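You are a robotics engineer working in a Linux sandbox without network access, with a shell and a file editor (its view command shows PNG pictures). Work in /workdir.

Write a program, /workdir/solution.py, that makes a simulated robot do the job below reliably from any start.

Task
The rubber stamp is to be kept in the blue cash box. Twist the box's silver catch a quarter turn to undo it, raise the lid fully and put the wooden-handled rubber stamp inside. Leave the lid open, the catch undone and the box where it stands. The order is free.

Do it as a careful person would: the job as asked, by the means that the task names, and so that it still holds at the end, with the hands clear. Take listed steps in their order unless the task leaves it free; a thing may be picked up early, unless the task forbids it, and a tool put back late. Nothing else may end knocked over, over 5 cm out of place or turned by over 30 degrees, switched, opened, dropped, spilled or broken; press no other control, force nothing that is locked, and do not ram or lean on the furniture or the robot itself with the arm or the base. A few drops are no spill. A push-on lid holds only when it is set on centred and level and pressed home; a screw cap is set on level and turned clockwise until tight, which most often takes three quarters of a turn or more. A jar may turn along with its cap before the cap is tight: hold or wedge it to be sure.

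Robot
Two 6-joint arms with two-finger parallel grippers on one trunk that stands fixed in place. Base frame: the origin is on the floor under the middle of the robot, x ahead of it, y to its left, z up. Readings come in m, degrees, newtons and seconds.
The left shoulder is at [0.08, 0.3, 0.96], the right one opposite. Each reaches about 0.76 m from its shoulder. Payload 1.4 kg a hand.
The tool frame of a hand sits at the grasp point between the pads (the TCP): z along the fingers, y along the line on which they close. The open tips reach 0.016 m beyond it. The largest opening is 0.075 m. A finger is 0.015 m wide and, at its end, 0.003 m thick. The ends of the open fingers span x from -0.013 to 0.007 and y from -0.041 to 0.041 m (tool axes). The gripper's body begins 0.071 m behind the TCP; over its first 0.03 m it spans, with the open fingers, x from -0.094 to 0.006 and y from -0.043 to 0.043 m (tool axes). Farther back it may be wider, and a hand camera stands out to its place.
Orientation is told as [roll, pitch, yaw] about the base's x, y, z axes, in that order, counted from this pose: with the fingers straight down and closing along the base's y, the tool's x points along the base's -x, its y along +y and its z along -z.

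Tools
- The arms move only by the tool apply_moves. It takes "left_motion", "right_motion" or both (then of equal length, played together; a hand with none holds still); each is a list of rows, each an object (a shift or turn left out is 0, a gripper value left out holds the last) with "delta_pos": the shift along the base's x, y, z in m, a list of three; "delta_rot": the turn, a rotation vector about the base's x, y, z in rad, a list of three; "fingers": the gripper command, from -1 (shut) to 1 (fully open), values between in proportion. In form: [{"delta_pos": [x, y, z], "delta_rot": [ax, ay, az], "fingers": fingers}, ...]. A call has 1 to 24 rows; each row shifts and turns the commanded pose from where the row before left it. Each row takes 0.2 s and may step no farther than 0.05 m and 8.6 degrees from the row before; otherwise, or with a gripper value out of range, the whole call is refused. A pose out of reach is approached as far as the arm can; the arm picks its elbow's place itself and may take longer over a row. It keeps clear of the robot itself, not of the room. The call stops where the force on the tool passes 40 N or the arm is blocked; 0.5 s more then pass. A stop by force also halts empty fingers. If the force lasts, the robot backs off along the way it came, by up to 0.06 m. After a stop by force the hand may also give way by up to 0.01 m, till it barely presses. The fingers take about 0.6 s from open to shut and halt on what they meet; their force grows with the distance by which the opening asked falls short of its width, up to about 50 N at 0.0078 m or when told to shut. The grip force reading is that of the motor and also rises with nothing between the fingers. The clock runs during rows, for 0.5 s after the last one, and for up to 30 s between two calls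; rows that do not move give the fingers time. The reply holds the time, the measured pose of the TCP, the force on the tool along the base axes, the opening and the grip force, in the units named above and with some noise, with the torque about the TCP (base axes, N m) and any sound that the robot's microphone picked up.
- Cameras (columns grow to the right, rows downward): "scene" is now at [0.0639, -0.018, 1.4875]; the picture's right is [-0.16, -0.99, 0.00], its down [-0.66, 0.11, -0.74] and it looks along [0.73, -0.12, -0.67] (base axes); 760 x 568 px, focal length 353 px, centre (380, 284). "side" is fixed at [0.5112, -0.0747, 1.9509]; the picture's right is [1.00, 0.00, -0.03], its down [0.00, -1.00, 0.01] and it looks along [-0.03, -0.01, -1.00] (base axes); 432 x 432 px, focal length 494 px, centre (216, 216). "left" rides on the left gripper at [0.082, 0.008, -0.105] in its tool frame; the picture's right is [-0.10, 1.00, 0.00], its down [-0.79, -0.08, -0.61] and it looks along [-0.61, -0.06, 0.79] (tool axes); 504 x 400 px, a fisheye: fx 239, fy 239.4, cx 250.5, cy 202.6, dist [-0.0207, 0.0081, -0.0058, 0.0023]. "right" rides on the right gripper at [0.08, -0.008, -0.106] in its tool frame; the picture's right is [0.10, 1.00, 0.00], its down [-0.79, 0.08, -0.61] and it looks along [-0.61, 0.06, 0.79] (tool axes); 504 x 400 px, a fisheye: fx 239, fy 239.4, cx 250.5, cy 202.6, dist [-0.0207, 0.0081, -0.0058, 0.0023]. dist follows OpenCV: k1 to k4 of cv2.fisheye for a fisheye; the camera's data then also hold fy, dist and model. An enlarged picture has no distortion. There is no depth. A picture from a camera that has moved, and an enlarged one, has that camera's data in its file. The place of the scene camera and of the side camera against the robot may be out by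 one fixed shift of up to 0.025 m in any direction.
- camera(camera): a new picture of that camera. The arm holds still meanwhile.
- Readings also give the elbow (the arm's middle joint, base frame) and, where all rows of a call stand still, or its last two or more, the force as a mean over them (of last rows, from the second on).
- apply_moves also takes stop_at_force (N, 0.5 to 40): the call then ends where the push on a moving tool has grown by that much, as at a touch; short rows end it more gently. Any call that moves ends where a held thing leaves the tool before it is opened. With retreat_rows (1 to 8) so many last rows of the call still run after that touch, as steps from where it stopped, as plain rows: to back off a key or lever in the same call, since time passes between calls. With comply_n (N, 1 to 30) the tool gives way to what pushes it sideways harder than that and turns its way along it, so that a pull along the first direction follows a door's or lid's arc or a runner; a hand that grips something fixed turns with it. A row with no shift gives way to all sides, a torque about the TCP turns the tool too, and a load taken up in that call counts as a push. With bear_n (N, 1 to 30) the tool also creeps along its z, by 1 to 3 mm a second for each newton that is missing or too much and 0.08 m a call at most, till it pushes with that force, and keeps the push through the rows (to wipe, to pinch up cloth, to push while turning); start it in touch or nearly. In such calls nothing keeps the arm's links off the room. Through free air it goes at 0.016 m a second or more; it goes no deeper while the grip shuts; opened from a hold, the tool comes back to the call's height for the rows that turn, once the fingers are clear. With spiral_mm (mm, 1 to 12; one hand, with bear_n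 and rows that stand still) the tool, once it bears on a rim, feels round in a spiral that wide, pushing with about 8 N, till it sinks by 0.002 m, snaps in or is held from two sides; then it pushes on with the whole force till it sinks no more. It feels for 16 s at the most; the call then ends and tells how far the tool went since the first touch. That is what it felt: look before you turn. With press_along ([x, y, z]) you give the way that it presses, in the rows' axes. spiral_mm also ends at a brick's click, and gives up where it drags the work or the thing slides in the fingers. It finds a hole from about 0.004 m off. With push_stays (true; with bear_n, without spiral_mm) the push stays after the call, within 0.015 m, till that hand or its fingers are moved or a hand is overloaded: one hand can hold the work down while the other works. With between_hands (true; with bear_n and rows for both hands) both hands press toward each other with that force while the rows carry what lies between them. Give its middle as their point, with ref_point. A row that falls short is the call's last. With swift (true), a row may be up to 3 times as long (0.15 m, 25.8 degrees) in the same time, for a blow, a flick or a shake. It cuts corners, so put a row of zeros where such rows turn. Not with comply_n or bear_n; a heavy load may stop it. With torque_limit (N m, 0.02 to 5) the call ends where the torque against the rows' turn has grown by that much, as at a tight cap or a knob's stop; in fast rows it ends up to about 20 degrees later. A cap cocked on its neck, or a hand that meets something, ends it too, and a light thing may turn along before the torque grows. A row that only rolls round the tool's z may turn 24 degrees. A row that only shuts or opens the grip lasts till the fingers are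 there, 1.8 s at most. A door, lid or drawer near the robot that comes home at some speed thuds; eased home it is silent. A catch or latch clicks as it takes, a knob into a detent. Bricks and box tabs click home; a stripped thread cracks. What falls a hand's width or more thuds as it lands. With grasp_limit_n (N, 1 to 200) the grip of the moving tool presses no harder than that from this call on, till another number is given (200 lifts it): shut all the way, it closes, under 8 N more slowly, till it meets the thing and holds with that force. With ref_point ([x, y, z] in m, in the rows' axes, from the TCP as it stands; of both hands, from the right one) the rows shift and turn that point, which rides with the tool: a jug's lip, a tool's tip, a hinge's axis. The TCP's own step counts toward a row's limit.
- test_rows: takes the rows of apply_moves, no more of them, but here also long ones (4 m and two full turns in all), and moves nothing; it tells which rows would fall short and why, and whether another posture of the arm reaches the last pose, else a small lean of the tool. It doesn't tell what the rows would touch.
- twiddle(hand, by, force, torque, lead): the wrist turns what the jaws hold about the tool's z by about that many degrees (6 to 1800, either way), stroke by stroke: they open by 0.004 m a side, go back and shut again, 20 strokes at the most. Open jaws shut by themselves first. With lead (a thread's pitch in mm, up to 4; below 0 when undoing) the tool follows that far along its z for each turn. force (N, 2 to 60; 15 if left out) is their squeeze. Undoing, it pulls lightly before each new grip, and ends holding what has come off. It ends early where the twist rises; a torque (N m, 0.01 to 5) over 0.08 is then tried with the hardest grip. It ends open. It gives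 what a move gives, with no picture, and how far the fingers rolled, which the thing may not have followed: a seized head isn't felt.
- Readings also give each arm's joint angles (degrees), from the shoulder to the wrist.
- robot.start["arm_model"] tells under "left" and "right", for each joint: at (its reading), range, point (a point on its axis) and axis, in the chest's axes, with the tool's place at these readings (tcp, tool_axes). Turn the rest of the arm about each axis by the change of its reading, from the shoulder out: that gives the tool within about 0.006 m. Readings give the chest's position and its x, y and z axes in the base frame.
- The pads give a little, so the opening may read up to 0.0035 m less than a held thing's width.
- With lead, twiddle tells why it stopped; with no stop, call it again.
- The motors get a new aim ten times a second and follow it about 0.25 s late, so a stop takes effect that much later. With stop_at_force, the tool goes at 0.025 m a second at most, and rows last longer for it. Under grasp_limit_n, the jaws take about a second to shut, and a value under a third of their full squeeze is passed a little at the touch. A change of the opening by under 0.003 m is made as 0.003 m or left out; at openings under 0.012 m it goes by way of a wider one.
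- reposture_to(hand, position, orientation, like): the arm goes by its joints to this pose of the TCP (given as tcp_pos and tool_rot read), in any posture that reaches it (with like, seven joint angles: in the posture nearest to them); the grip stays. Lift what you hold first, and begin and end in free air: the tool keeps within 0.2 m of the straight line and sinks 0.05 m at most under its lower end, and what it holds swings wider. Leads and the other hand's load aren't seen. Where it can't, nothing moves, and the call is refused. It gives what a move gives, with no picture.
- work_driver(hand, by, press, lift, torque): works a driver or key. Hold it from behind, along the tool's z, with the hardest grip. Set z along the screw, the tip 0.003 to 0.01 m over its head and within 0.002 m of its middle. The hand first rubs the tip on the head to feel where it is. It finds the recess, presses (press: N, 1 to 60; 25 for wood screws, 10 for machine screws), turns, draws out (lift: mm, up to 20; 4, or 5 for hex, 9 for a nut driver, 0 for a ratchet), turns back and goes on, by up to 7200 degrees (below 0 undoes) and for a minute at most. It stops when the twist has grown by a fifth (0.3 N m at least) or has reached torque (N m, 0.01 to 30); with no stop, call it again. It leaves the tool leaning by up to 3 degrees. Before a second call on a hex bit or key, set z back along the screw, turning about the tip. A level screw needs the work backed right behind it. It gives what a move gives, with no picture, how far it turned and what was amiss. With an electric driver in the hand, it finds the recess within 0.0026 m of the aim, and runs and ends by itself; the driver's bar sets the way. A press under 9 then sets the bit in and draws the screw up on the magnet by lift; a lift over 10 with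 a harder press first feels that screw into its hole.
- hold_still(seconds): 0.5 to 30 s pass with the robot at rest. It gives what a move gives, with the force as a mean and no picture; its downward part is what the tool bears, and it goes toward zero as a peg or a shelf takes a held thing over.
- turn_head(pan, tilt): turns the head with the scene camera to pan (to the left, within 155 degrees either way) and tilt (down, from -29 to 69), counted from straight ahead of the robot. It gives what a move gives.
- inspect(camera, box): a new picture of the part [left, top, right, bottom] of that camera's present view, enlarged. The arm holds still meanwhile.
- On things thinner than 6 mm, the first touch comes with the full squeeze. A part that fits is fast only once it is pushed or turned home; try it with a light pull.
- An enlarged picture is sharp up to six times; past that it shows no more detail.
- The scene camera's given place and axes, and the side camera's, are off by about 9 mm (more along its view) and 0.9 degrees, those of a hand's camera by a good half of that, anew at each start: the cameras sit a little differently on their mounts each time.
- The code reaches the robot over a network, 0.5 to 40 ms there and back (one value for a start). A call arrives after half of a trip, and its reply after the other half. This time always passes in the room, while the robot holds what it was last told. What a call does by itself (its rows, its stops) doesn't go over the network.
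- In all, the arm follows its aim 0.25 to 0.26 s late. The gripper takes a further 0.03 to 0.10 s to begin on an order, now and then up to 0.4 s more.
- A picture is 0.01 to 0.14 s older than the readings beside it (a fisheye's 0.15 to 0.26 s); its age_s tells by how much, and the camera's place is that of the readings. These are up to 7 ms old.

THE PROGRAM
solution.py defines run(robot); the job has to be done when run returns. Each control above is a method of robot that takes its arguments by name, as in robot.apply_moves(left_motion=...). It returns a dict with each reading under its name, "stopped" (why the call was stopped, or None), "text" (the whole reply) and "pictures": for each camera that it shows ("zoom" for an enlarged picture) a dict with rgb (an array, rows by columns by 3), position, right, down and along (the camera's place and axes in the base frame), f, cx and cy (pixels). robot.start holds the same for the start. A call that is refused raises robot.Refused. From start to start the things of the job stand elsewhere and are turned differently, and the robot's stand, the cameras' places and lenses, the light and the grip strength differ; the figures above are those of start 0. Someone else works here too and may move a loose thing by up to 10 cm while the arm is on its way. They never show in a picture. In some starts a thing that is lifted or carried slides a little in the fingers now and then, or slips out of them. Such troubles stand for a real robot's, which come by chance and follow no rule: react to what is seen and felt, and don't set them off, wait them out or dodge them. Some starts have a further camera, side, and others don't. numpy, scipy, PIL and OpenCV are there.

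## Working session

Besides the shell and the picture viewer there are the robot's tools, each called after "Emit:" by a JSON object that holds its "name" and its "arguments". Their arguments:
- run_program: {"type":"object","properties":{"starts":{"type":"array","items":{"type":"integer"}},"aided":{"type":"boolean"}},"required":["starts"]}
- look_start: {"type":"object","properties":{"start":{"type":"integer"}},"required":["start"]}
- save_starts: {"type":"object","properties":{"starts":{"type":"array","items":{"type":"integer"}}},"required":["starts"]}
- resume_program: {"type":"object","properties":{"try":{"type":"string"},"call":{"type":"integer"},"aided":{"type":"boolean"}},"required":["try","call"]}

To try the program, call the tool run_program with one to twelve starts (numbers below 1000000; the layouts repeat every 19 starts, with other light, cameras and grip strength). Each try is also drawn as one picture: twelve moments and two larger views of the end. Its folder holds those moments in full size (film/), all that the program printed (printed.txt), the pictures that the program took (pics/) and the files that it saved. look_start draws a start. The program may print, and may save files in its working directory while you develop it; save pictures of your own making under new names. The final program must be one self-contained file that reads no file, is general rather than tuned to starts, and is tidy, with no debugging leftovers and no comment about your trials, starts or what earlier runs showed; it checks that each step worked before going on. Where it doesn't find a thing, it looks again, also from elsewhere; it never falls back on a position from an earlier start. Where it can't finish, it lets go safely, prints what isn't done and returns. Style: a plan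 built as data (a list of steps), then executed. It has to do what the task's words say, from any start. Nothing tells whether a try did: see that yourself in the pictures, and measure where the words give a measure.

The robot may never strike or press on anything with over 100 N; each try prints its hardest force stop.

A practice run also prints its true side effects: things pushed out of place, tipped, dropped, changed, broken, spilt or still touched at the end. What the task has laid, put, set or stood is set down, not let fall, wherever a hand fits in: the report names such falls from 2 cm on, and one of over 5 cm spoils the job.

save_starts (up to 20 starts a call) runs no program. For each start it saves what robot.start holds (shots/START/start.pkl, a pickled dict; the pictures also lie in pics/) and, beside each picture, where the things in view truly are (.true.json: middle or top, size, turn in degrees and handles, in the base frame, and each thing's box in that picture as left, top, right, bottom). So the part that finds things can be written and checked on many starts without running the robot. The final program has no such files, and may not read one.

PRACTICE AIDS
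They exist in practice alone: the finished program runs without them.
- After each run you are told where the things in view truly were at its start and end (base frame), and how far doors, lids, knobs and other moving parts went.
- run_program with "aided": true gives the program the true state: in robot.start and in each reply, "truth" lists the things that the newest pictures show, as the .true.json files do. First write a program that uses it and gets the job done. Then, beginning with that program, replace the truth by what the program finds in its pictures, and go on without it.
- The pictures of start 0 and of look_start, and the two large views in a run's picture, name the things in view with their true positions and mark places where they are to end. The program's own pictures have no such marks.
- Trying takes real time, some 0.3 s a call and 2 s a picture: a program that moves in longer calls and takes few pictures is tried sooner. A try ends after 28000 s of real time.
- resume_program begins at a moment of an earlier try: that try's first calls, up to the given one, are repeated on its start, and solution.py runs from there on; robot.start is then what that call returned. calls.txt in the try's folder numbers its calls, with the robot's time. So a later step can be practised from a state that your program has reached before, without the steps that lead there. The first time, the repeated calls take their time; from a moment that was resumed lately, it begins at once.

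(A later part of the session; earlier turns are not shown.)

View /workdir/view/m0.png

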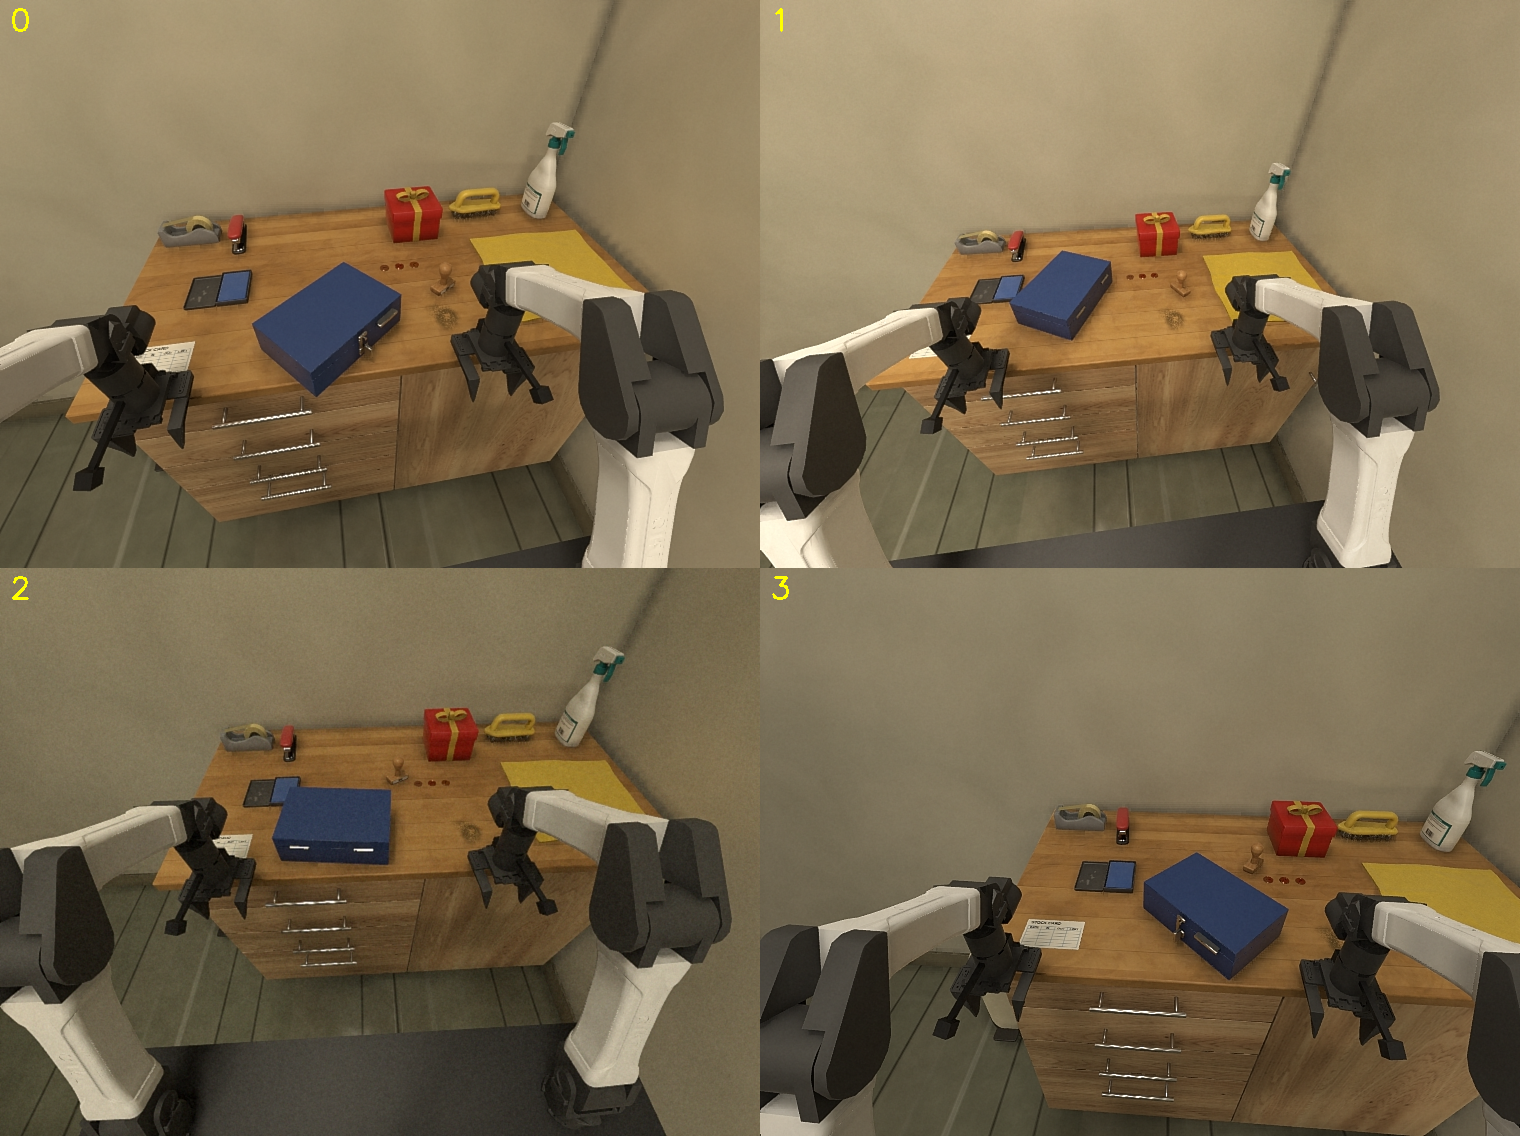

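View /workdir/view/m4.png

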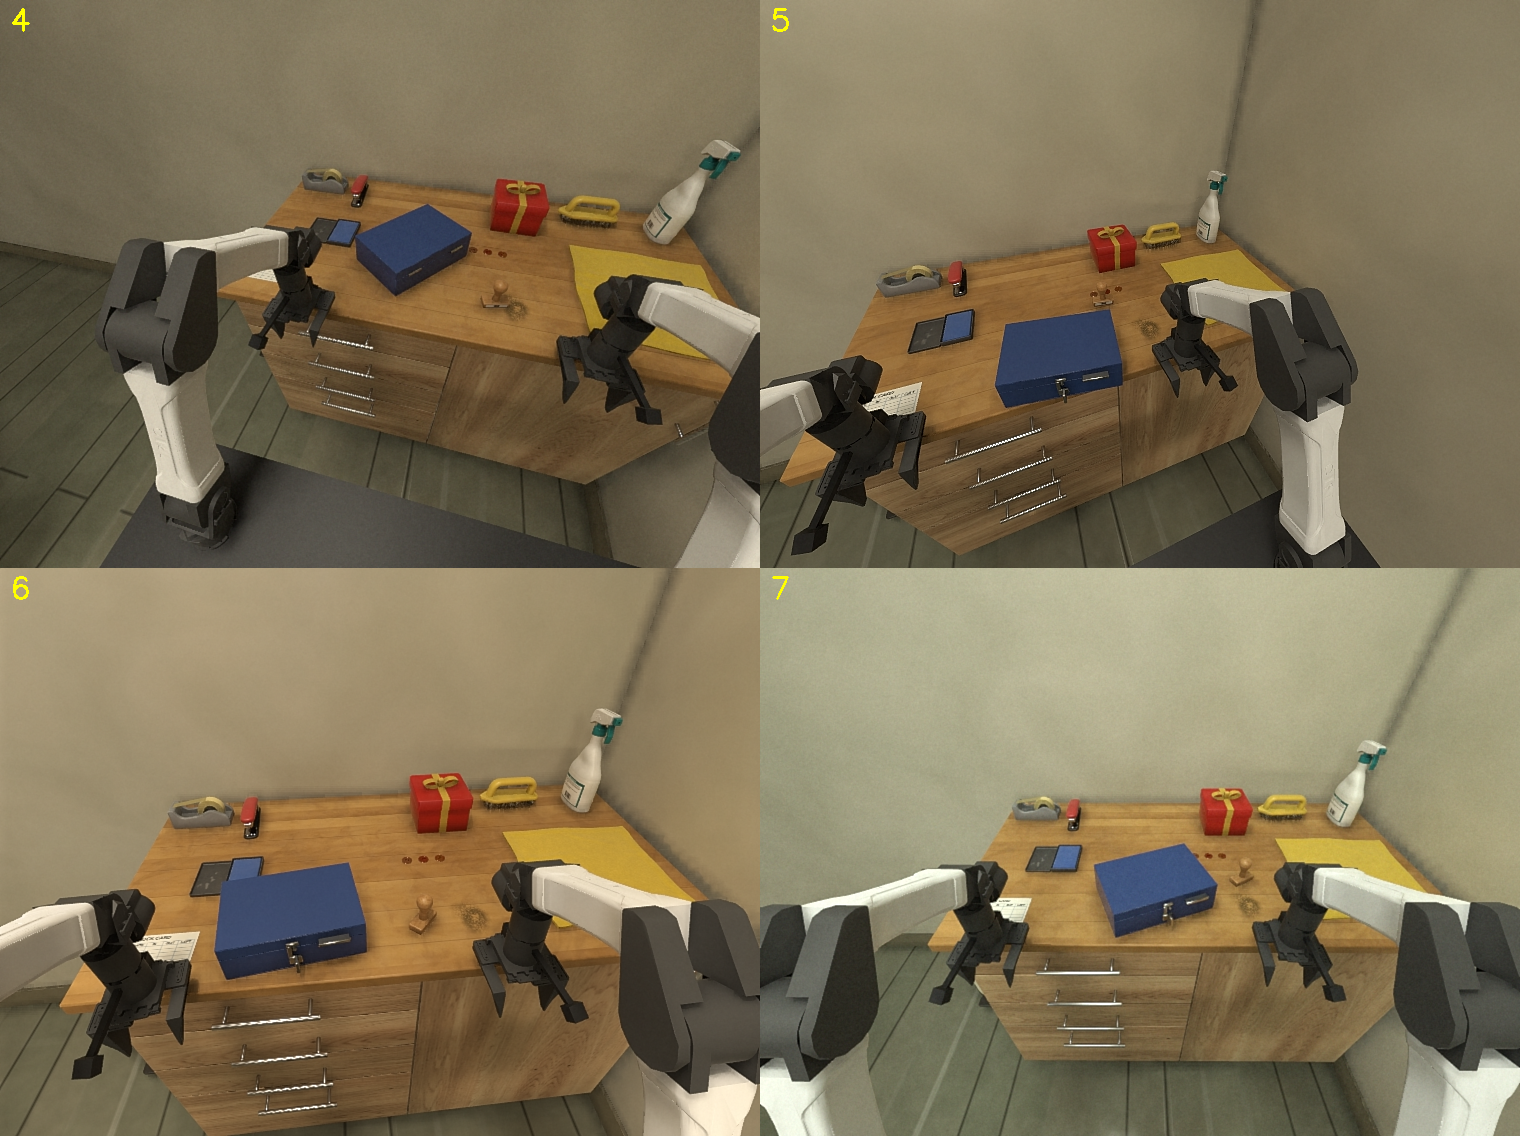

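```bash
cd /workdir; cat > /tmp/summ3.py <<'E'
import pickle, json, glob, numpy as np, cv2
D=[pickle.load(open(f'shots/{s}/start.pkl','rb')) for s in range(19)]
ims=[d['pictures']['side']['rgb'].copy() for d in D]
for s,i in enumerate(ims): cv2.putText(i,str(s),(10,30),0,1,(255,255,0),2)
ims=[cv2.resize(i,(320,320),interpolation=cv2.INTER_AREA) for i in ims]+[np.zeros((320,320,3),np.uint8)]
cv2.imwrite('view/sides.png',np.vstack([np.hstack(ims[k:k+5]) for k in range(0,20,5)])[:,:,::-1])
E
python3 /tmp/summ3.py
cat > solution.py <<'E'
import numpy as np, pickle
def run(robot):
    r = robot.start
    T = {t['name']: t for t in r['truth']} if isinstance(r['truth'], list) else r['truth']
    print(type(r['truth']), r['truth'] if not isinstance(r['truth'], list) else list(T))
    b = T['cash box catch']['box']
    cx, cy = (b[0]+b[2])/2, (b[1]+b[3])/2
    r = robot.inspect(camera='scene', box=[int(cx-45), int(cy-35), int(cx+75), int(cy+35)])
    print(r['text'])
    print({k:(v if k!='rgb' else v.shape) for k,v in r['pictures']['zoom'].items()}, r['pictures'].keys())
    b = T['rubber stamp']['box']
    cx, cy = (b[0]+b[2])/2, (b[1]+b[3])/2
    r = robot.inspect(camera='scene', box=[int(cx-50), int(cy-40), int(cx+50), int(cy+40)])
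    print({k:(v if k!='rgb' else v.shape) for k,v in r['pictures']['zoom'].items()})
    r = robot.apply_moves(left_motion=[{'delta_pos':[0,0,0.04]}]*5, right_motion=[{'delta_pos':[0,0,0.04]}]*5)
    print(r['text']); print(r.keys(), r['pictures'].keys())
    r = robot.test_rows(left_motion=[{'delta_pos':[0.5,0,0.0]}])
    print(r)
    print([a for a in dir(robot)])
E
```

```text
(no output)
```

View /workdir/view/sides.png

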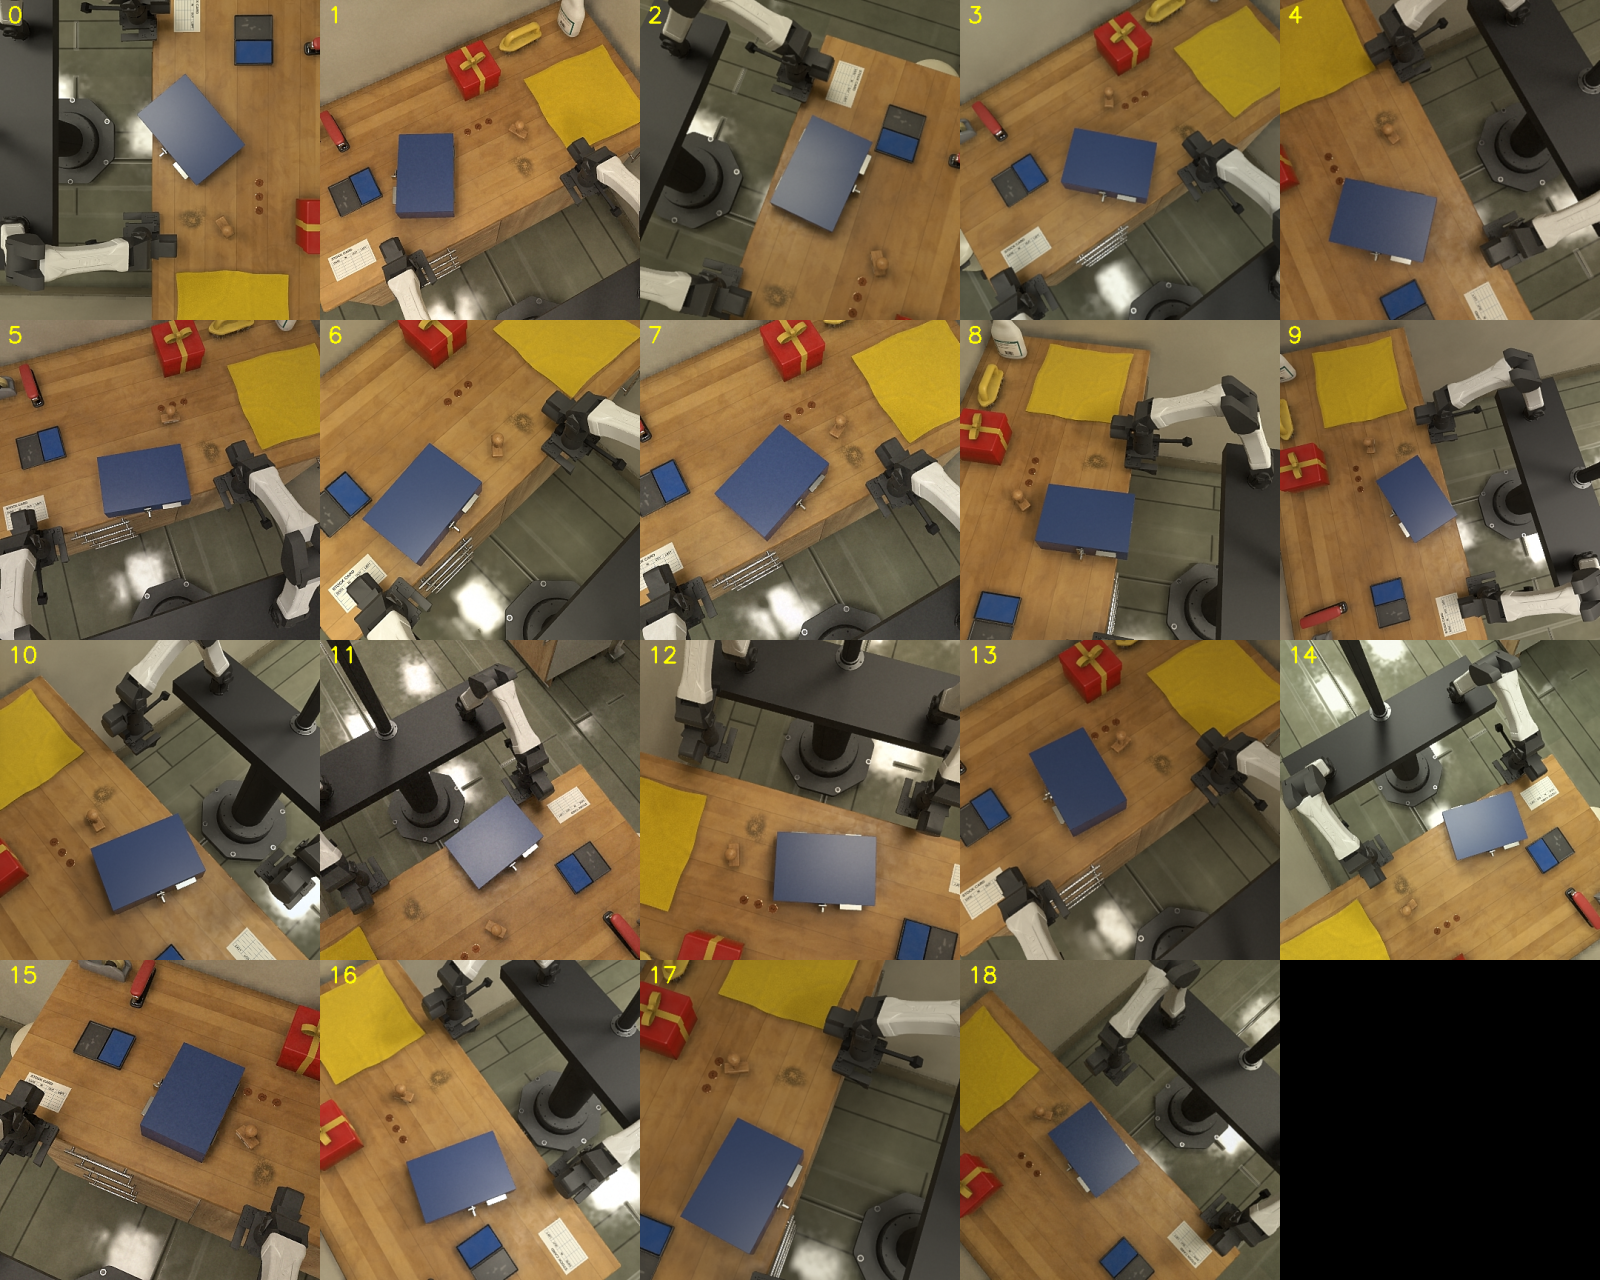

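Emit:
{"name": "run_program", "arguments": {"starts": [6], "aided": true}}

```text
start 6: the program crashed; ended at 0 s after 0 calls; force stops 0; side effects: none; picture: runs/002_start6/film.png
truly, at the start (base frame, m): cash box catch middle [0.495, 0.079, 0.937], turned to 0.0 degrees (shut 0.0, open 90.0); cash box lid middle [0.587, 0.087, 0.976], turned to -0.0 degrees (shut 0.0, open 105.0); rubber stamp middle [0.584, -0.161, 0.939], turned 138.0 degrees; cash box middle [0.591, 0.09, 0.927], turned 8.0 degrees; stock card middle [0.57, 0.34, 0.9], turned -90.0 degrees; top side drawer unit drawer middle [0.712, 0.15, 0.773], slid to 0.0 (shut 0.0, open 0.475); ink pad middle [0.76, 0.25, 0.908], turned 0.0 degrees; coin middle [0.78, -0.24, 0.901], turned 60.0 degrees; coin middle [0.78, -0.2, 0.901], turned 30.0 degrees; coin middle [0.78, -0.16, 0.901], turned 0.0 degrees; microfibre cloth middle [0.701, -0.579, 0.903], its own corners [[0.531, -0.745, 0.903], [0.855, -0.747, 0.904], [0.863, -0.424, 0.903], [0.54, -0.422, 0.905]], 100% lying open; second side drawer unit drawer middle [0.712, 0.15, 0.619], slid to 0.0 (shut 0.0, open 0.475); side cupboard door middle [0.515, -0.452, 0.485], turned to 0.0 degrees (shut 0.0, open 108.0)
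truly, at the end (base frame, m): cash box catch middle [0.495, 0.079, 0.937], turned to 0.0 degrees (shut 0.0, open 90.0); cash box lid middle [0.587, 0.087, 0.976], turned to -0.0 degrees (shut 0.0, open 105.0); rubber stamp middle [0.584, -0.161, 0.939], turned 138.0 degrees; cash box middle [0.591, 0.09, 0.927], turned 8.0 degrees; stock card middle [0.57, 0.34, 0.9], turned -90.0 degrees; top side drawer unit drawer middle [0.712, 0.15, 0.773], slid to 0.0 (shut 0.0, open 0.475); ink pad middle [0.76, 0.25, 0.908], turned 0.0 degrees; coin middle [0.78, -0.24, 0.901], turned 60.0 degrees; coin middle [0.78, -0.2, 0.901], turned 30.0 degrees; coin middle [0.78, -0.16, 0.901], turned 0.0 degrees; microfibre cloth middle [0.701, -0.579, 0.903], its own corners [[0.531, -0.745, 0.903], [0.855, -0.747, 0.904], [0.863, -0.424, 0.903], [0.54, -0.422, 0.905]], 100% lying open; second side drawer unit drawer middle [0.712, 0.15, 0.619], slid to 0.0 (shut 0.0, open 0.475); side cupboard door middle [0.515, -0.452, 0.485], turned to 0.0 degrees (shut 0.0, open 108.0)
truly, parts that move: cash box catch turns from 0 (shut) to 90 (open) degrees: 0 at the start, 0 to 0 on the way, 0 at the end; cash box lid turns from 0 (shut) to 105 (open) degrees: -0 at the start, -0 to -0 on the way, -0 at the end; top side drawer unit drawer slides from 0 (shut) to 475 (open) mm: 0 at the start, 0 to 0 on the way, 0 at the end; second side drawer unit drawer slides from 0 (shut) to 475 (open) mm: 0 at the start, 0 to 0 on the way, 0 at the end; side cupboard door turns from 0 (shut) to 108 (open) degrees: 0 at the start, 0 to 0 on the way, 0 at the end
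<class 'list'> ['cash box catch', 'cash box lid', 'rubber stamp', 'cash box', 'stock card', 'top side drawer unit drawer', 'ink pad', 'coin', 'microfibre cloth', 'second side drawer unit drawer', 'side cupboard door']
Traceback (most recent call last):
  File "solution.py", line 6, in run
    b = T['cash box catch']['box']
        ~~~~~~~~~~~~~~~~~~~^^^^^^^
KeyError: 'box'
```

```bash
cd /workdir; cat > solution.py <<'E'
import numpy as np, pickle
def proj(c,p):
    d=np.array(p)-c['position']
    return c['cx']+c['f']*(d@c['right'])/(d@c['along']), c['cy']+c['f']*(d@c['down'])/(d@c['along'])
def run(robot):
    r = robot.start
    T = {t['name']: t for t in r['truth']}
    print(T['cash box catch'])
    cam=r['pictures']['scene']
    cx, cy = proj(cam,T['cash box catch']['centre'])
    r = robot.inspect(camera='scene', box=[int(cx-35), int(cy-35), int(cx+65), int(cy+35)])
    print(r['text'])
    print({k:(v if k!='rgb' else v.shape) for k,v in r['pictures']['zoom'].items()}, r['pictures'].keys())
    cx, cy = proj(cam,T['rubber stamp']['centre'])
    r = robot.inspect(camera='scene', box=[int(cx-50), int(cy-40), int(cx+50), int(cy+40)])
    print({k:(v if k!='rgb' else v.shape) for k,v in r['pictures']['zoom'].items()})
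    r = robot.apply_moves(left_motion=[{'delta_pos':[0,0,0.04]}]*5, right_motion=[{'delta_pos':[0,0,0.04]}]*5)
    print(r['text']); print(r.keys(), r['pictures'].keys())
    r = robot.test_rows(left_motion=[{'delta_pos':[0.5,0,0.0]}])
    print({k:v for k,v in r.items() if k!='truth'})
E
```

```text
(no output)
```

Emit:
{"name": "run_program", "arguments": {"starts": [6], "aided": true}}

```text
start 6: the program ran to its end; ended at 1 s after 4 calls; force stops 0; side effects: none; picture: runs/003_start6/film.png
truly, at the start (base frame, m): cash box catch middle [0.495, 0.079, 0.937], turned to 0.0 degrees (shut 0.0, open 90.0); cash box lid middle [0.587, 0.087, 0.976], turned to -0.0 degrees (shut 0.0, open 105.0); rubber stamp middle [0.584, -0.161, 0.939], turned 138.0 degrees; cash box middle [0.591, 0.09, 0.927], turned 8.0 degrees; stock card middle [0.57, 0.34, 0.9], turned -90.0 degrees; top side drawer unit drawer middle [0.712, 0.15, 0.773], slid to 0.0 (shut 0.0, open 0.475); ink pad middle [0.76, 0.25, 0.908], turned 0.0 degrees; coin middle [0.78, -0.24, 0.901], turned 60.0 degrees; coin middle [0.78, -0.2, 0.901], turned 30.0 degrees; coin middle [0.78, -0.16, 0.901], turned 0.0 degrees; microfibre cloth middle [0.701, -0.579, 0.903], its own corners [[0.531, -0.745, 0.903], [0.855, -0.747, 0.904], [0.863, -0.424, 0.903], [0.54, -0.422, 0.905]], 100% lying open; second side drawer unit drawer middle [0.712, 0.15, 0.619], slid to 0.0 (shut 0.0, open 0.475); side cupboard door middle [0.515, -0.452, 0.485], turned to 0.0 degrees (shut 0.0, open 108.0)
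truly, at the end (base frame, m): cash box catch middle [0.495, 0.079, 0.937], turned to 0.0 degrees (shut 0.0, open 90.0); cash box lid middle [0.587, 0.087, 0.976], turned to -0.0 degrees (shut 0.0, open 105.0); rubber stamp middle [0.584, -0.161, 0.939], turned 138.0 degrees; cash box middle [0.591, 0.09, 0.927], turned 8.0 degrees; stock card middle [0.57, 0.34, 0.9], turned -90.0 degrees; ink pad middle [0.76, 0.25, 0.908], turned 0.0 degrees; coin middle [0.78, -0.24, 0.901], turned 60.0 degrees; coin middle [0.78, -0.2, 0.901], turned 30.0 degrees; coin middle [0.78, -0.16, 0.901], turned 0.0 degrees; top side drawer unit drawer middle [0.712, 0.15, 0.773], slid to 0.0 (shut 0.0, open 0.475); microfibre cloth middle [0.701, -0.579, 0.903], its own corners [[0.531, -0.745, 0.903], [0.855, -0.747, 0.904], [0.863, -0.424, 0.903], [0.54, -0.422, 0.905]], 100% lying open
truly, parts that move: cash box catch turns from 0 (shut) to 90 (open) degrees: 0 at the start, 0 to 0 on the way, 0 at the end; cash box lid turns from 0 (shut) to 105 (open) degrees: -0 at the start, -0 to -0 on the way, -0 at the end; top side drawer unit drawer slides from 0 (shut) to 475 (open) mm: 0 at the start, 0 to 0 on the way, 0 at the end; second side drawer unit drawer slides from 0 (shut) to 475 (open) mm: 0 at the start, 0 to 0 on the way, 0 at the end; side cupboard door turns from 0 (shut) to 108 (open) degrees: 0 at the start, 0 to 0 on the way, 0 at the end
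36]), 'f': 2974.0, 'cx': 881.6, 'cy': -498.8, 'age_s': 0.044, 'rgb': (568, 760, 3)} dict_keys(['zoom'])
{'position': array([ 0.0688, -0.0127,  1.4949]), 'right': array([-0.1099, -0.9939,  0.    ]), 'down': array([-0.6199,  0.0686, -0.7817]), 'along': array([ 0.777 , -0.0859, -0.6236]), 'f': 2778.4, 'cx': 53.4, 'cy': -99.4, 'age_s': 0.03, 'rgb': (568, 760, 3)}
clock: 1.4
left_tcp_pos: [0.3952, 0.3005, 1.0096]
left_tool_rot: [-0.6, -0.1, -0.1]
left_force: [-1.8, -0.1, -0.7]
left_ft_torque: [0.03, 0.0, 0.02]
left_opening: 0.075
left_grip_force: 0.0
left_joint angles: [-0.3, 25.0, 0.0, 67.2, 87.7, 89.4, -0.4]
left_elbow: [0.192, 0.3011, 1.199]
left hand out of reach, approached as far as the arm can: row 4 (row 4: joint 4 at its end (1 is at the shoulder); short by 0.036 m and 0.0 degrees)
right_tcp_pos: [0.3994, -0.2984, 1.0105]
right_tool_rot: [0.3, -1.4, 0.5]
right_force: [-3.5, 0.0, -3.8]
right_ft_torque: [0.03, -0.11, 0.0]
right_opening: 0.075
right_grip_force: 0.0
right_joint angles: [0.1, 24.8, 0.0, 67.0, 86.8, 89.7, -0.3]
right_elbow: [0.1912, -0.2999, 1.2]
right hand out of reach, approached as far as the arm can: row 4 (row 4: joint 4 at its end (1 is at the shoulder); short by 0.031 m and 0.0 degrees)
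left joints allow a turn about the tool's z of: [120.0, -120.0]
right joints allow a turn about the tool's z of: [120.0, -120.0]
chest position: [-0.0, -0.0, 0.9599]
chest axes: [[1.0, 0.0, 0.0], [0.0, 1.0, 0.0], [0.0, 0.0, 1.0]]
head pan, tilt: [-6.3, 38.6]
dict_keys(['stopped', 'text', 'clock', 'left_tcp_pos', 'left_tool_rot', 'left_force', 'left_ft_torque', 'left_opening', 'left_grip_force', 'left_joint angles', 'left_elbow', 'left hand out of reach, approached as far as the arm can', 'right_tcp_pos', 'right_tool_rot', 'right_force', 'right_ft_torque', 'right_opening', 'right_grip_force', 'right_joint angles', 'right_elbow', 'right hand out of reach, approached as far as the arm can', "left joints allow a turn about the tool's z of", "right joints allow a turn about the tool's z of", 'chest position', 'chest axes', 'head pan, tilt', 'truth', 'pictures']) dict_keys([])
{'stopped': None, 'text': 'left hand would fall short: row 1 (row 1: joint 4 at its end (1 is at the shoulder); short by 0.496 m and 0.0 degrees; no clear posture reaches the last pose from here)', 'left hand would fall short': 'row 1 (row 1: joint 4 at its end (1 is at the shoulder); short by 0.496 m and 0.0 degrees; no clear posture reaches the last pose from here)', 'pictures': {}}
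```

```bash
cd /workdir; ls -R runs/003_start6 | head -40; head -c 1500 runs/003_start6/printed.txt; cat runs/003_start6/calls.txt; python3 -c "
import cv2,glob,numpy as np
f=sorted(glob.glob('runs/003_start6/pics/*zoom*.png'));print(f)
cv2.imwrite('view/a.png',np.hstack([cv2.imread(x) for x in f]))"
```

```text
runs/003_start6:
calls.txt
film
film.png
pics
printed.txt
solution.py

runs/003_start6/film:
00_0s.png
01_0s.png
02_0s.png
03_0s.png
04_0s.png
05_0s.png
06_1s.png
07_1s.png
08_1s.png
09_1s.png
10_1s.png
11_1s.png

runs/003_start6/pics:
000_left.json
000_left.png
000_right.json
000_right.png
000_scene.json
000_scene.png
000_side.json
000_side.png
001_zoom.json
001_zoom.png
002_zoom.json
002_zoom.png
{'name': 'cash box catch', 'centre': [0.495, 0.079, 0.937], 'handles': [[0.488, 0.076, 0.929]], 'moves': 'turns', 'axis': [-0.99, -0.13, 0.0], 'pivot': [0.501, 0.078, 0.929], 'now': 0.0, 'shut_open': [0.0, 90.0]}
7.60 times; it has an f, cx and cy of its own
{'position': array([ 0.0688, -0.0127,  1.4949]), 'right': array([-0.1099, -0.9939,  0.    ]), 'down': array([-0.6199,  0.0686, -0.7817]), 'along': array([ 0.777 , -0.0859, -0.6236]), 'f': 2974.0, 'cx': 881.6, 'cy': -498.8, 'age_s': 0.044, 'rgb': (568, 760, 3)} dict_keys(['zoom'])
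{'position': array([ 0.0688, -0.0127,  1.4949]), 'right': array([-0.1099, -0.9939,  0.    ]), 'down': array([-0.6199,  0.0686, -0.7817]), 'along': array([ 0.777 , -0.0859, -0.6236]), 'f': 2778.4, 'cx': 53.4, 'cy': -99.4, 'age_s': 0.03, 'rgb': (568, 760, 3)}
clock: 1.4
left_tcp_pos: [0.3952, 0.3005, 1.0096]
left_tool_rot: [-0.6, -0.1, -0.1]
left_force: [-1.8, -0.1, -0.7]
left_ft_torque: [0.03, 0.0, 0.02]
left_opening: 0.075
left_grip_force: 0.0
left_joint angles: [-0.3, 25.0, 0.0, 67.2, 87.7, 89.4, -0.4]
left_elbow: [0.192, 0.3011, 1.199]
left hand out of reach, approached as far as the arm can: row 4 (row 4: joint 4 at its end (1 is at the shoulder); short by 0.036 m and 0.0 degrees)
right_tcp_pos: [0.3994, -0.2984, 1.0105]
right_tool_rot: [0.3, -1.4, 0.5]
right_force: [-3.5, 0.0, -3.8]
right_ft_torque: [0.03, -0.11, 0.0]
right_opening: 0.075
right_grip_force: 0.0
right_joint angles: [0.1, 24.8, 0.0, 67.0, 86.8, 89.7, -0.3]
right_elbow: [0.1912, 1 0.0 s inspect
2 0.1 s inspect
3 1.4 s apply_moves
4 1.4 s test_rows
['runs/003_start6/pics/001_zoom.png', 'runs/003_start6/pics/002_zoom.png']
```

View /workdir/view/a.png

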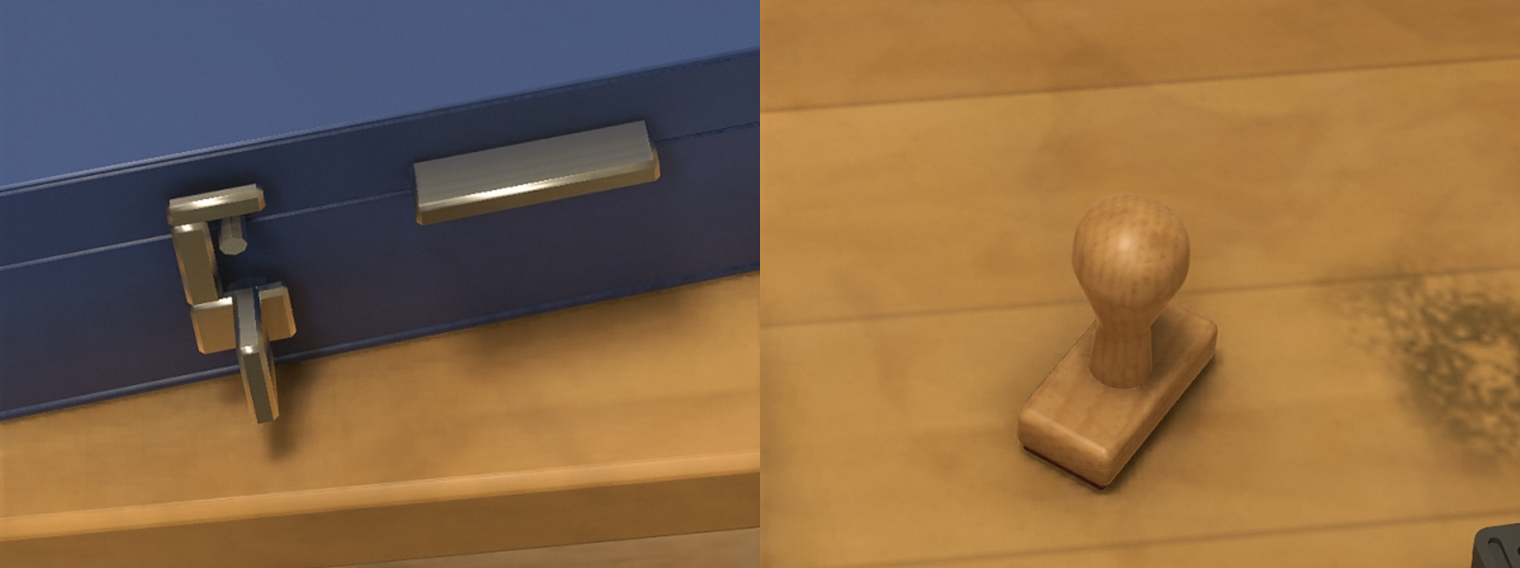

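View /workdir/runs/003_start6/film.png

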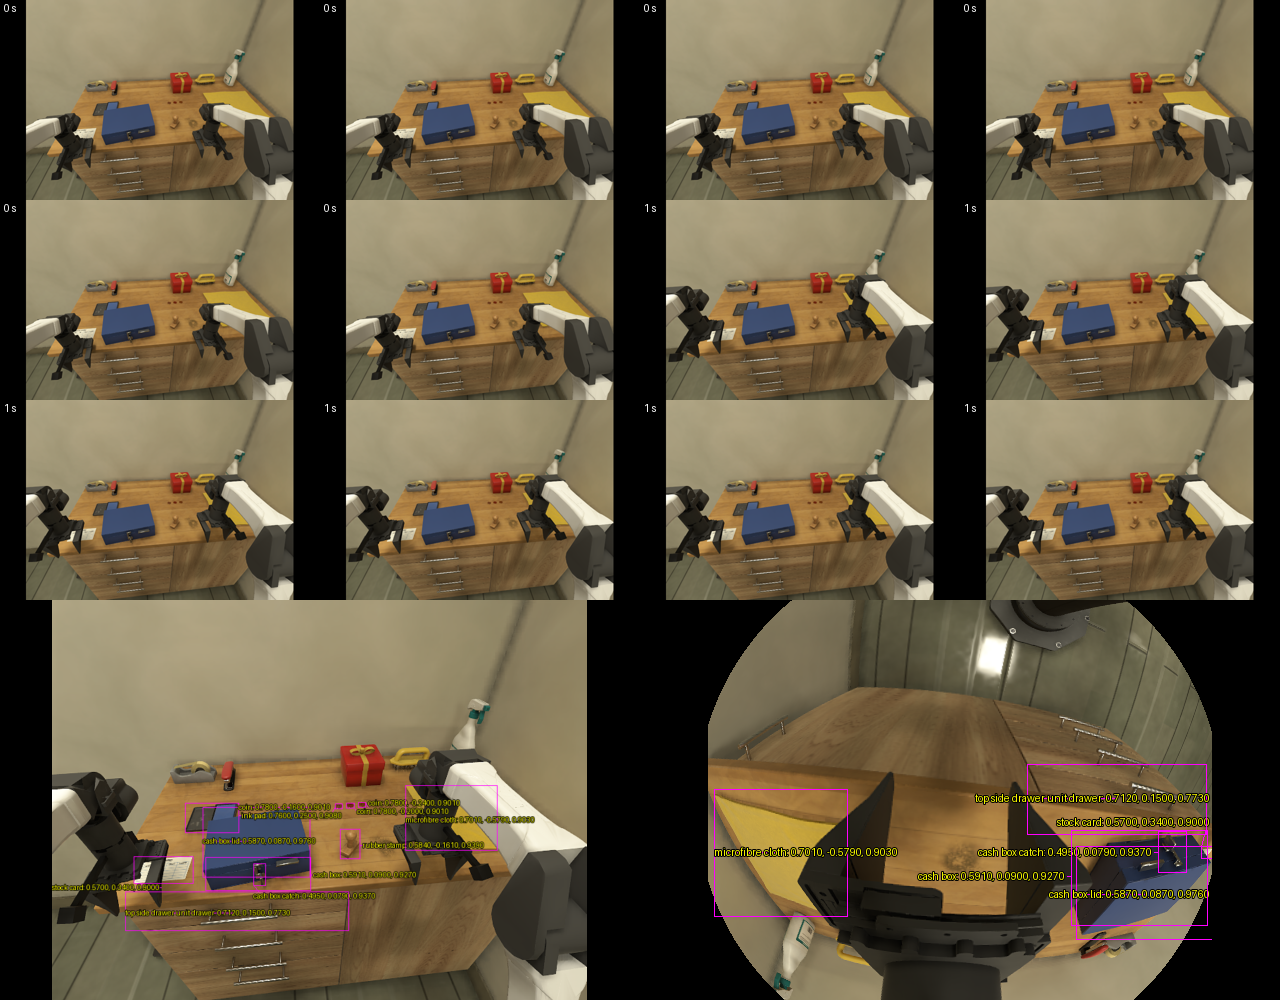

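```bash
mkdir -p /workdir/dev; cd /workdir/dev; cat > armfit.py <<'E'
import pickle, numpy as np
from scipy.spatial.transform import Rotation as Rot
np.set_printoptions(precision=4,suppress=True,linewidth=160)
# bring the model to a reference reading and print it
for s in (0,5,12,18):
  d=pickle.load(open(f'../shots/{s}/start.pkl','rb'))
  for h in ('left','right'):
    m=d['arm_model'][h]
    q=np.array([0,0,0,90,0,90,0.])
    R=np.eye(3);t=np.zeros(3);P=[];A=[]
    for i in range(7):
        a=np.array(m['axis'][i]);p=np.array(m['point'][i])
        P.append(R@p+t);A.append(R@a)
        if i==2: continue
        Ri=Rot.from_rotvec(a/np.linalg.norm(a)*np.radians(q[i]-m['at'][i])).as_matrix()
        t=t+R@(p-Ri@p);R=R@Ri
    print(s,h);print(np.hstack([P,A]));print(R@m['tcp']+t);print(R@np.array(m['tool_axes']).T)
  if s==5:break
E
python3 armfit.py | head -50
```

```text
0 left
[[ 0.06    0.3    -0.0409  0.      0.     -1.    ]
 [ 0.08    0.3     0.      0.0001  1.      0.    ]
 [ 0.08    0.3     0.      0.      0.      0.    ]
 [ 0.08    0.2999  0.264   0.0001  1.     -0.    ]
 [ 0.325   0.3     0.324   0.0001  1.     -0.    ]
 [ 0.3991  0.3     0.3635 -0.0002 -0.      1.    ]
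 [ 0.4343  0.3     0.324  -1.      0.     -0.0002]]
[0.5654 0.3    0.28  ]
[[ 0.0001 -0.      1.    ]
 [-0.0001  1.     -0.    ]
 [-1.     -0.0001  0.0002]]
0 right
[[ 0.06   -0.3    -0.0409  0.      0.      1.    ]
 [ 0.08   -0.3     0.      0.      1.      0.    ]
 [ 0.08   -0.3     0.      0.      0.      0.    ]
 [ 0.08   -0.3     0.264   0.      1.      0.    ]
 [ 0.3251 -0.3     0.324   0.      1.      0.    ]
 [ 0.399  -0.3001  0.3635 -0.0002  0.     -1.    ]
 [ 0.4344 -0.3001  0.3239  1.     -0.0001 -0.0001]]
[ 0.5654 -0.3     0.28  ]
[[-0.0001  0.0001  1.    ]
 [ 0.      1.     -0.0001]
 [-1.     -0.     -0.0001]]
5 left
[[ 0.06    0.3    -0.0409  0.      0.     -1.    ]
 [ 0.08    0.3     0.     -0.0001  1.      0.    ]
 [ 0.08    0.3     0.      0.      0.      0.    ]
 [ 0.08    0.3     0.264  -0.0001  1.      0.    ]
 [ 0.325   0.3     0.324  -0.0001  1.      0.    ]
 [ 0.399   0.3     0.3635 -0.0001 -0.      1.    ]
 [ 0.4343  0.3     0.3241 -1.     -0.0002 -0.0001]]
[0.5653 0.3001 0.2801]
[[ 0.0001 -0.0002  1.    ]
 [-0.      1.      0.0002]
 [-1.     -0.      0.0001]]
5 right
[[ 0.06   -0.3    -0.0409  0.      0.      1.    ]
 [ 0.08   -0.3     0.     -0.      1.      0.    ]
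 [ 0.08   -0.3     0.      0.      0.      0.    ]
 [ 0.08   -0.3     0.264  -0.      1.      0.    ]
 [ 0.325  -0.3     0.3239 -0.      1.      0.    ]
 [ 0.399  -0.3     0.3635 -0.0001 -0.     -1.    ]
 [ 0.4343 -0.3     0.3239  1.      0.0001 -0.0002]]
[ 0.5652 -0.3     0.2799]
[[-0.0001 -0.0001  1.    ]
 [ 0.      1.      0.0001]
 [-1.     -0.0001 -0.0002]]
```

```bash
cd /workdir/dev; cat > kin.py <<'E'
import numpy as np
from scipy.spatial.transform import Rotation as Rot

UPPER, FORE, LINK, HAND_Z, HAND_X = 0.264, (0.245, 0.06), 0.074, 0.1663, 0.044
BASE = {'left': np.array([0.06, 0.3, 0.96]), 'right': np.array([0.06, -0.3, 0.96])}
LO = np.array([-148, -88, 14, -88, -88, -118.])
HI = np.array([148, 118, 175, 88, 88, 118.])
DOWN = np.diag([-1., 1., -1.])

def rot(axis, deg):
    return Rot.from_rotvec(np.radians(deg) * np.asarray(axis, float)).as_matrix()
def pose(R, p):
    T = np.eye(4); T[:3, :3] = R; T[:3, 3] = p
    return T
def inv(T):
    return pose(T[:3, :3].T, -T[:3, :3].T @ T[:3, 3])
def apply(T, P):
    return np.asarray(P) @ T[:3, :3].T + T[:3, 3]
def read_pose(r, hand):
    return pose(Rot.from_euler('xyz', r[hand + '_tool_rot'], degrees=True).as_matrix() @ DOWN, r[hand + '_tcp_pos'])
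def read_q(r, hand):
    a = r[hand + '_joint angles']; s = 1 if hand == 'right' else -1
    return np.array([s * a[0], a[1], a[3], a[4], -s * (a[5] - 90), s * a[6]])
def fk(hand, q, links=False):
    R = rot([0, 0, 1], q[0]); p0 = BASE[hand] + R @ [0.02, 0, 0]
    R = R @ rot([0, 1, 0], q[1]); p1 = p0 + R @ [0, 0, UPPER]
    R = R @ rot([0, 1, 0], q[2] - 90); p2 = p1 + R @ [FORE[0], 0, FORE[1]]
    R = R @ rot([0, 1, 0], q[3]); p3 = p2 + R @ [LINK, 0, 0]; R4 = R
    R = R @ rot([0, 0, 1], q[4]) @ rot([1, 0, 0], q[5]) @ rot([0, 1, 0], 90)
    T = pose(R, p3 + R @ [HAND_X, 0, HAND_Z])
    return (T, [p0, p1, p2, p3], R4) if links else T
def ik(hand, R, p):
    """R (...,3,3), p (...,3) -> joint angles (...,6), reach slack in m"""
    x, z = R[..., 0], R[..., 2]
    w = p - HAND_Z * z - HAND_X * x - BASE[hand]
    q1 = np.arctan2(w[..., 1], w[..., 0]); c, s = np.cos(q1), np.sin(q1)
    za, zb = c * z[..., 0] + s * z[..., 1], -s * z[..., 0] + c * z[..., 1]
    q5 = np.arcsin(np.clip(zb, -1, 1)); pit = np.arctan2(-z[..., 2], za)
    r = np.hypot(w[..., 0], w[..., 1]) - 0.02 - LINK * np.cos(pit); h = w[..., 2] + LINK * np.sin(pit)
    d = np.hypot(r, h); f = np.hypot(*FORE); off = np.arctan2(FORE[1], FORE[0])
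    bend = np.arccos(np.clip((d * d - UPPER ** 2 - f * f) / (2 * UPPER * f), -1, 1))
    q2 = np.arctan2(r, h) - np.arctan2(f * np.sin(bend), UPPER + f * np.cos(bend))
    q3 = bend + off
    q4 = pit - (q2 + q3 - np.pi / 2)
    up = np.stack([c * np.sin(pit), s * np.sin(pit), np.cos(pit)], -1)
    q6 = np.arctan2(np.sum(R[..., 1] * up, -1), -np.sum(x * up, -1))
    q = np.degrees(np.stack([q1, q2, q3, q4, q5, q6], -1))
    return (q + 180) % 360 - 180, UPPER + f - d
def margin(hand, R, p):
    q, slack = ik(hand, R, p)
    m = np.minimum(q - LO, HI - q); m[..., 2] = np.where(slack > 0, m[..., 2], slack * 1000)
    return m.min(-1)
E
python3 - <<'E'
from kin import *
import pickle
np.set_printoptions(precision=3,suppress=True)
for s in (0,3,12):
  d=pickle.load(open(f'../shots/{s}/start.pkl','rb'))
  for h in ('left','right'):
    T=read_pose(d,h);q=read_q(d,h)
    print(q,ik(h,T[:3,:3],T[:3,3]),np.abs(fk(h,q)-T).max())
rng=np.random.default_rng(0)
for i in range(5):
    q=rng.uniform([-60,0,20,-80,-80,-110],[60,80,120,80,80,110]);T=fk('left',q);print(np.abs(ik('left',T[:3,:3],T[:3,3])[0]-q).max())
E
```

```text
[-0.3 26.4 92.3 62.1  0.4  0.3] (array([-0.339, 26.414, 92.299, 62.085,  0.404,  0.261]), np.float64(0.11650757601418532)) 0.00024385007582172769
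[-0.3 26.7 93.3 59.8 -0.3 -0.3] (array([-0.23 , 26.794, 93.222, 59.783, -0.299, -0.23 ]), np.float64(0.11915085001517978)) 0.00046895536077240507
[-0.3 26.5 92.5 61.7 -0.3  0.3] (array([-0.288, 26.458, 92.496, 61.747, -0.296,  0.312]), np.float64(0.11707010921127542)) 0.0002819554850940209
[-0.3 26.8 93.3 59.7 -0.3 -0.3] (array([-0.23 , 26.773, 93.254, 59.772, -0.299, -0.23 ]), np.float64(0.11924179997148238)) 0.0004704631793377434
[ -0.1   7.9 118.3  53.4  -0.4   0.3] (array([ -0.052,   7.988, 118.319,  53.395,  -0.401,   0.248]), np.float64(0.2002584803567128)) 0.0017817535047852662
[ -0.2   8.  118.3  53.7   0.3  -0.2] (array([ -0.192,   7.989, 118.348,  53.664,   0.3  ,  -0.192]), np.float64(0.2003631740589334)) 0.0001447136914490832
2.842170943040401e-14
2.842170943040401e-14
2.842170943040401e-14
2.7711166694643907e-13
5.684341886080802e-14
```

```bash
cd /workdir/dev; cat > mv.py <<'E'
class Arm:
    def __init__(self, robot, hand):
        self.robot, self.hand = robot, hand
        self.r = robot.start
        self.cmd = read_pose(self.r, hand)
    def now(self): return read_pose(self.r, self.hand)
    def rows(self, poses, step=0.045, turn=8.0):
        rows = []; A = self.cmd
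        for B in poses:
            d = B[:3, 3] - A[:3, 3]; w = Rot.from_matrix(B[:3, :3] @ A[:3, :3].T).as_rotvec()
            n = max(1, int(np.ceil(max(np.linalg.norm(d) / step, np.degrees(np.linalg.norm(w)) / turn))))
            rows += [{'delta_pos': (d / n).tolist(), 'delta_rot': (w / n).tolist()} for _ in range(n)]
            A = B
        return rows
    def follow(self, poses, step=0.045, turn=8.0, fingers=None, **kw):
        rows = self.rows(poses, step, turn)
        if fingers is not None: rows[0]['fingers'] = fingers
        for i in range(0, len(rows), 24):
            self.r = self.robot.apply_moves(**{self.hand + '_motion': rows[i:i + 24]}, **kw)
            if self.r['stopped'] or 'out of reach' in self.r['text']:
                print('!!', self.r['stopped'], [l for l in self.r['text'].split('\n') if 'reach' in l])
                self.cmd = self.now(); return False
        self.cmd = poses[-1].copy()
        return True
    def joints_to(self, q, **kw):
        q0 = ik(self.hand, self.cmd[:3, :3], self.cmd[:3, 3])[0]
        n = int(np.abs(q - q0).max() / 4) + 1
        return self.follow([fk(self.hand, q0 + (q - q0) * (i + 1) / n) for i in range(n)], **kw)
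    def grip(self, f, **kw):
        self.r = self.robot.apply_moves(**{self.hand + '_motion': [{'fingers': f}]}, **kw)
    def err(self):
        T = self.now()
        return np.round((T[:3, 3] - self.cmd[:3, 3]) * 1000, 1), np.round(np.degrees(Rot.from_matrix(T[:3, :3] @ self.cmd[:3, :3].T).as_rotvec()), 1)
E
cat > t1.py <<'E'
import pickle
def proj(c,p):
    d=np.array(p)-c['position']
    return c['cx']+c['f']*(d@c['right'])/(d@c['along']), c['cy']+c['f']*(d@c['down'])/(d@c['along'])
def run(robot):
    a = Arm(robot, 'right')
    cam = robot.start['pictures']['scene']
    a.follow([pose(a.cmd[:3,:3], a.cmd[:3,3]+[0,0,0.11])]); print(a.err())
    out=[]
    for f in (1,-1):
      for roll in ((-115,-90,-45,0,45,90,115) if f==1 else (115,90,45,0,-45,-90,-115)):
        q=np.array([10,5,95,-5,75,roll],float)
        a.joints_to(q,fingers=f); print(roll,a.err(), np.round(read_q(a.r,'right')-q,1), a.r['right_force'])
        T=a.now()
        u,v=proj(cam,apply(T,[-0.02,0,-0.07]))
        r=robot.inspect(camera='scene',box=[int(u-140),int(v-105),int(u+140),int(v+105)])
        out.append((f,roll,T,r['pictures']['zoom']))
      r=robot.camera(camera='right'); print(r['text'])
      r=robot.inspect(camera='right',box=[125,100,375,300])
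      print({k:v for k,v in r['pictures']['zoom'].items() if k!='rgb'})
    pickle.dump(out,open('hull.pkl','wb'))
E
cat kin.py mv.py t1.py > ../solution.py
python3 -c "
from kin import *
print(fk('right',[10,5,95,-5,75,0]))"
```

```text
[[-0.08583165 -0.9925749   0.08618582  0.43338323]
 [-0.01513444  0.08779401  0.99602367 -0.07105097]
 [-0.9961947   0.08418598 -0.02255757  1.18550665]
 [ 0.          0.          0.          1.        ]]
```

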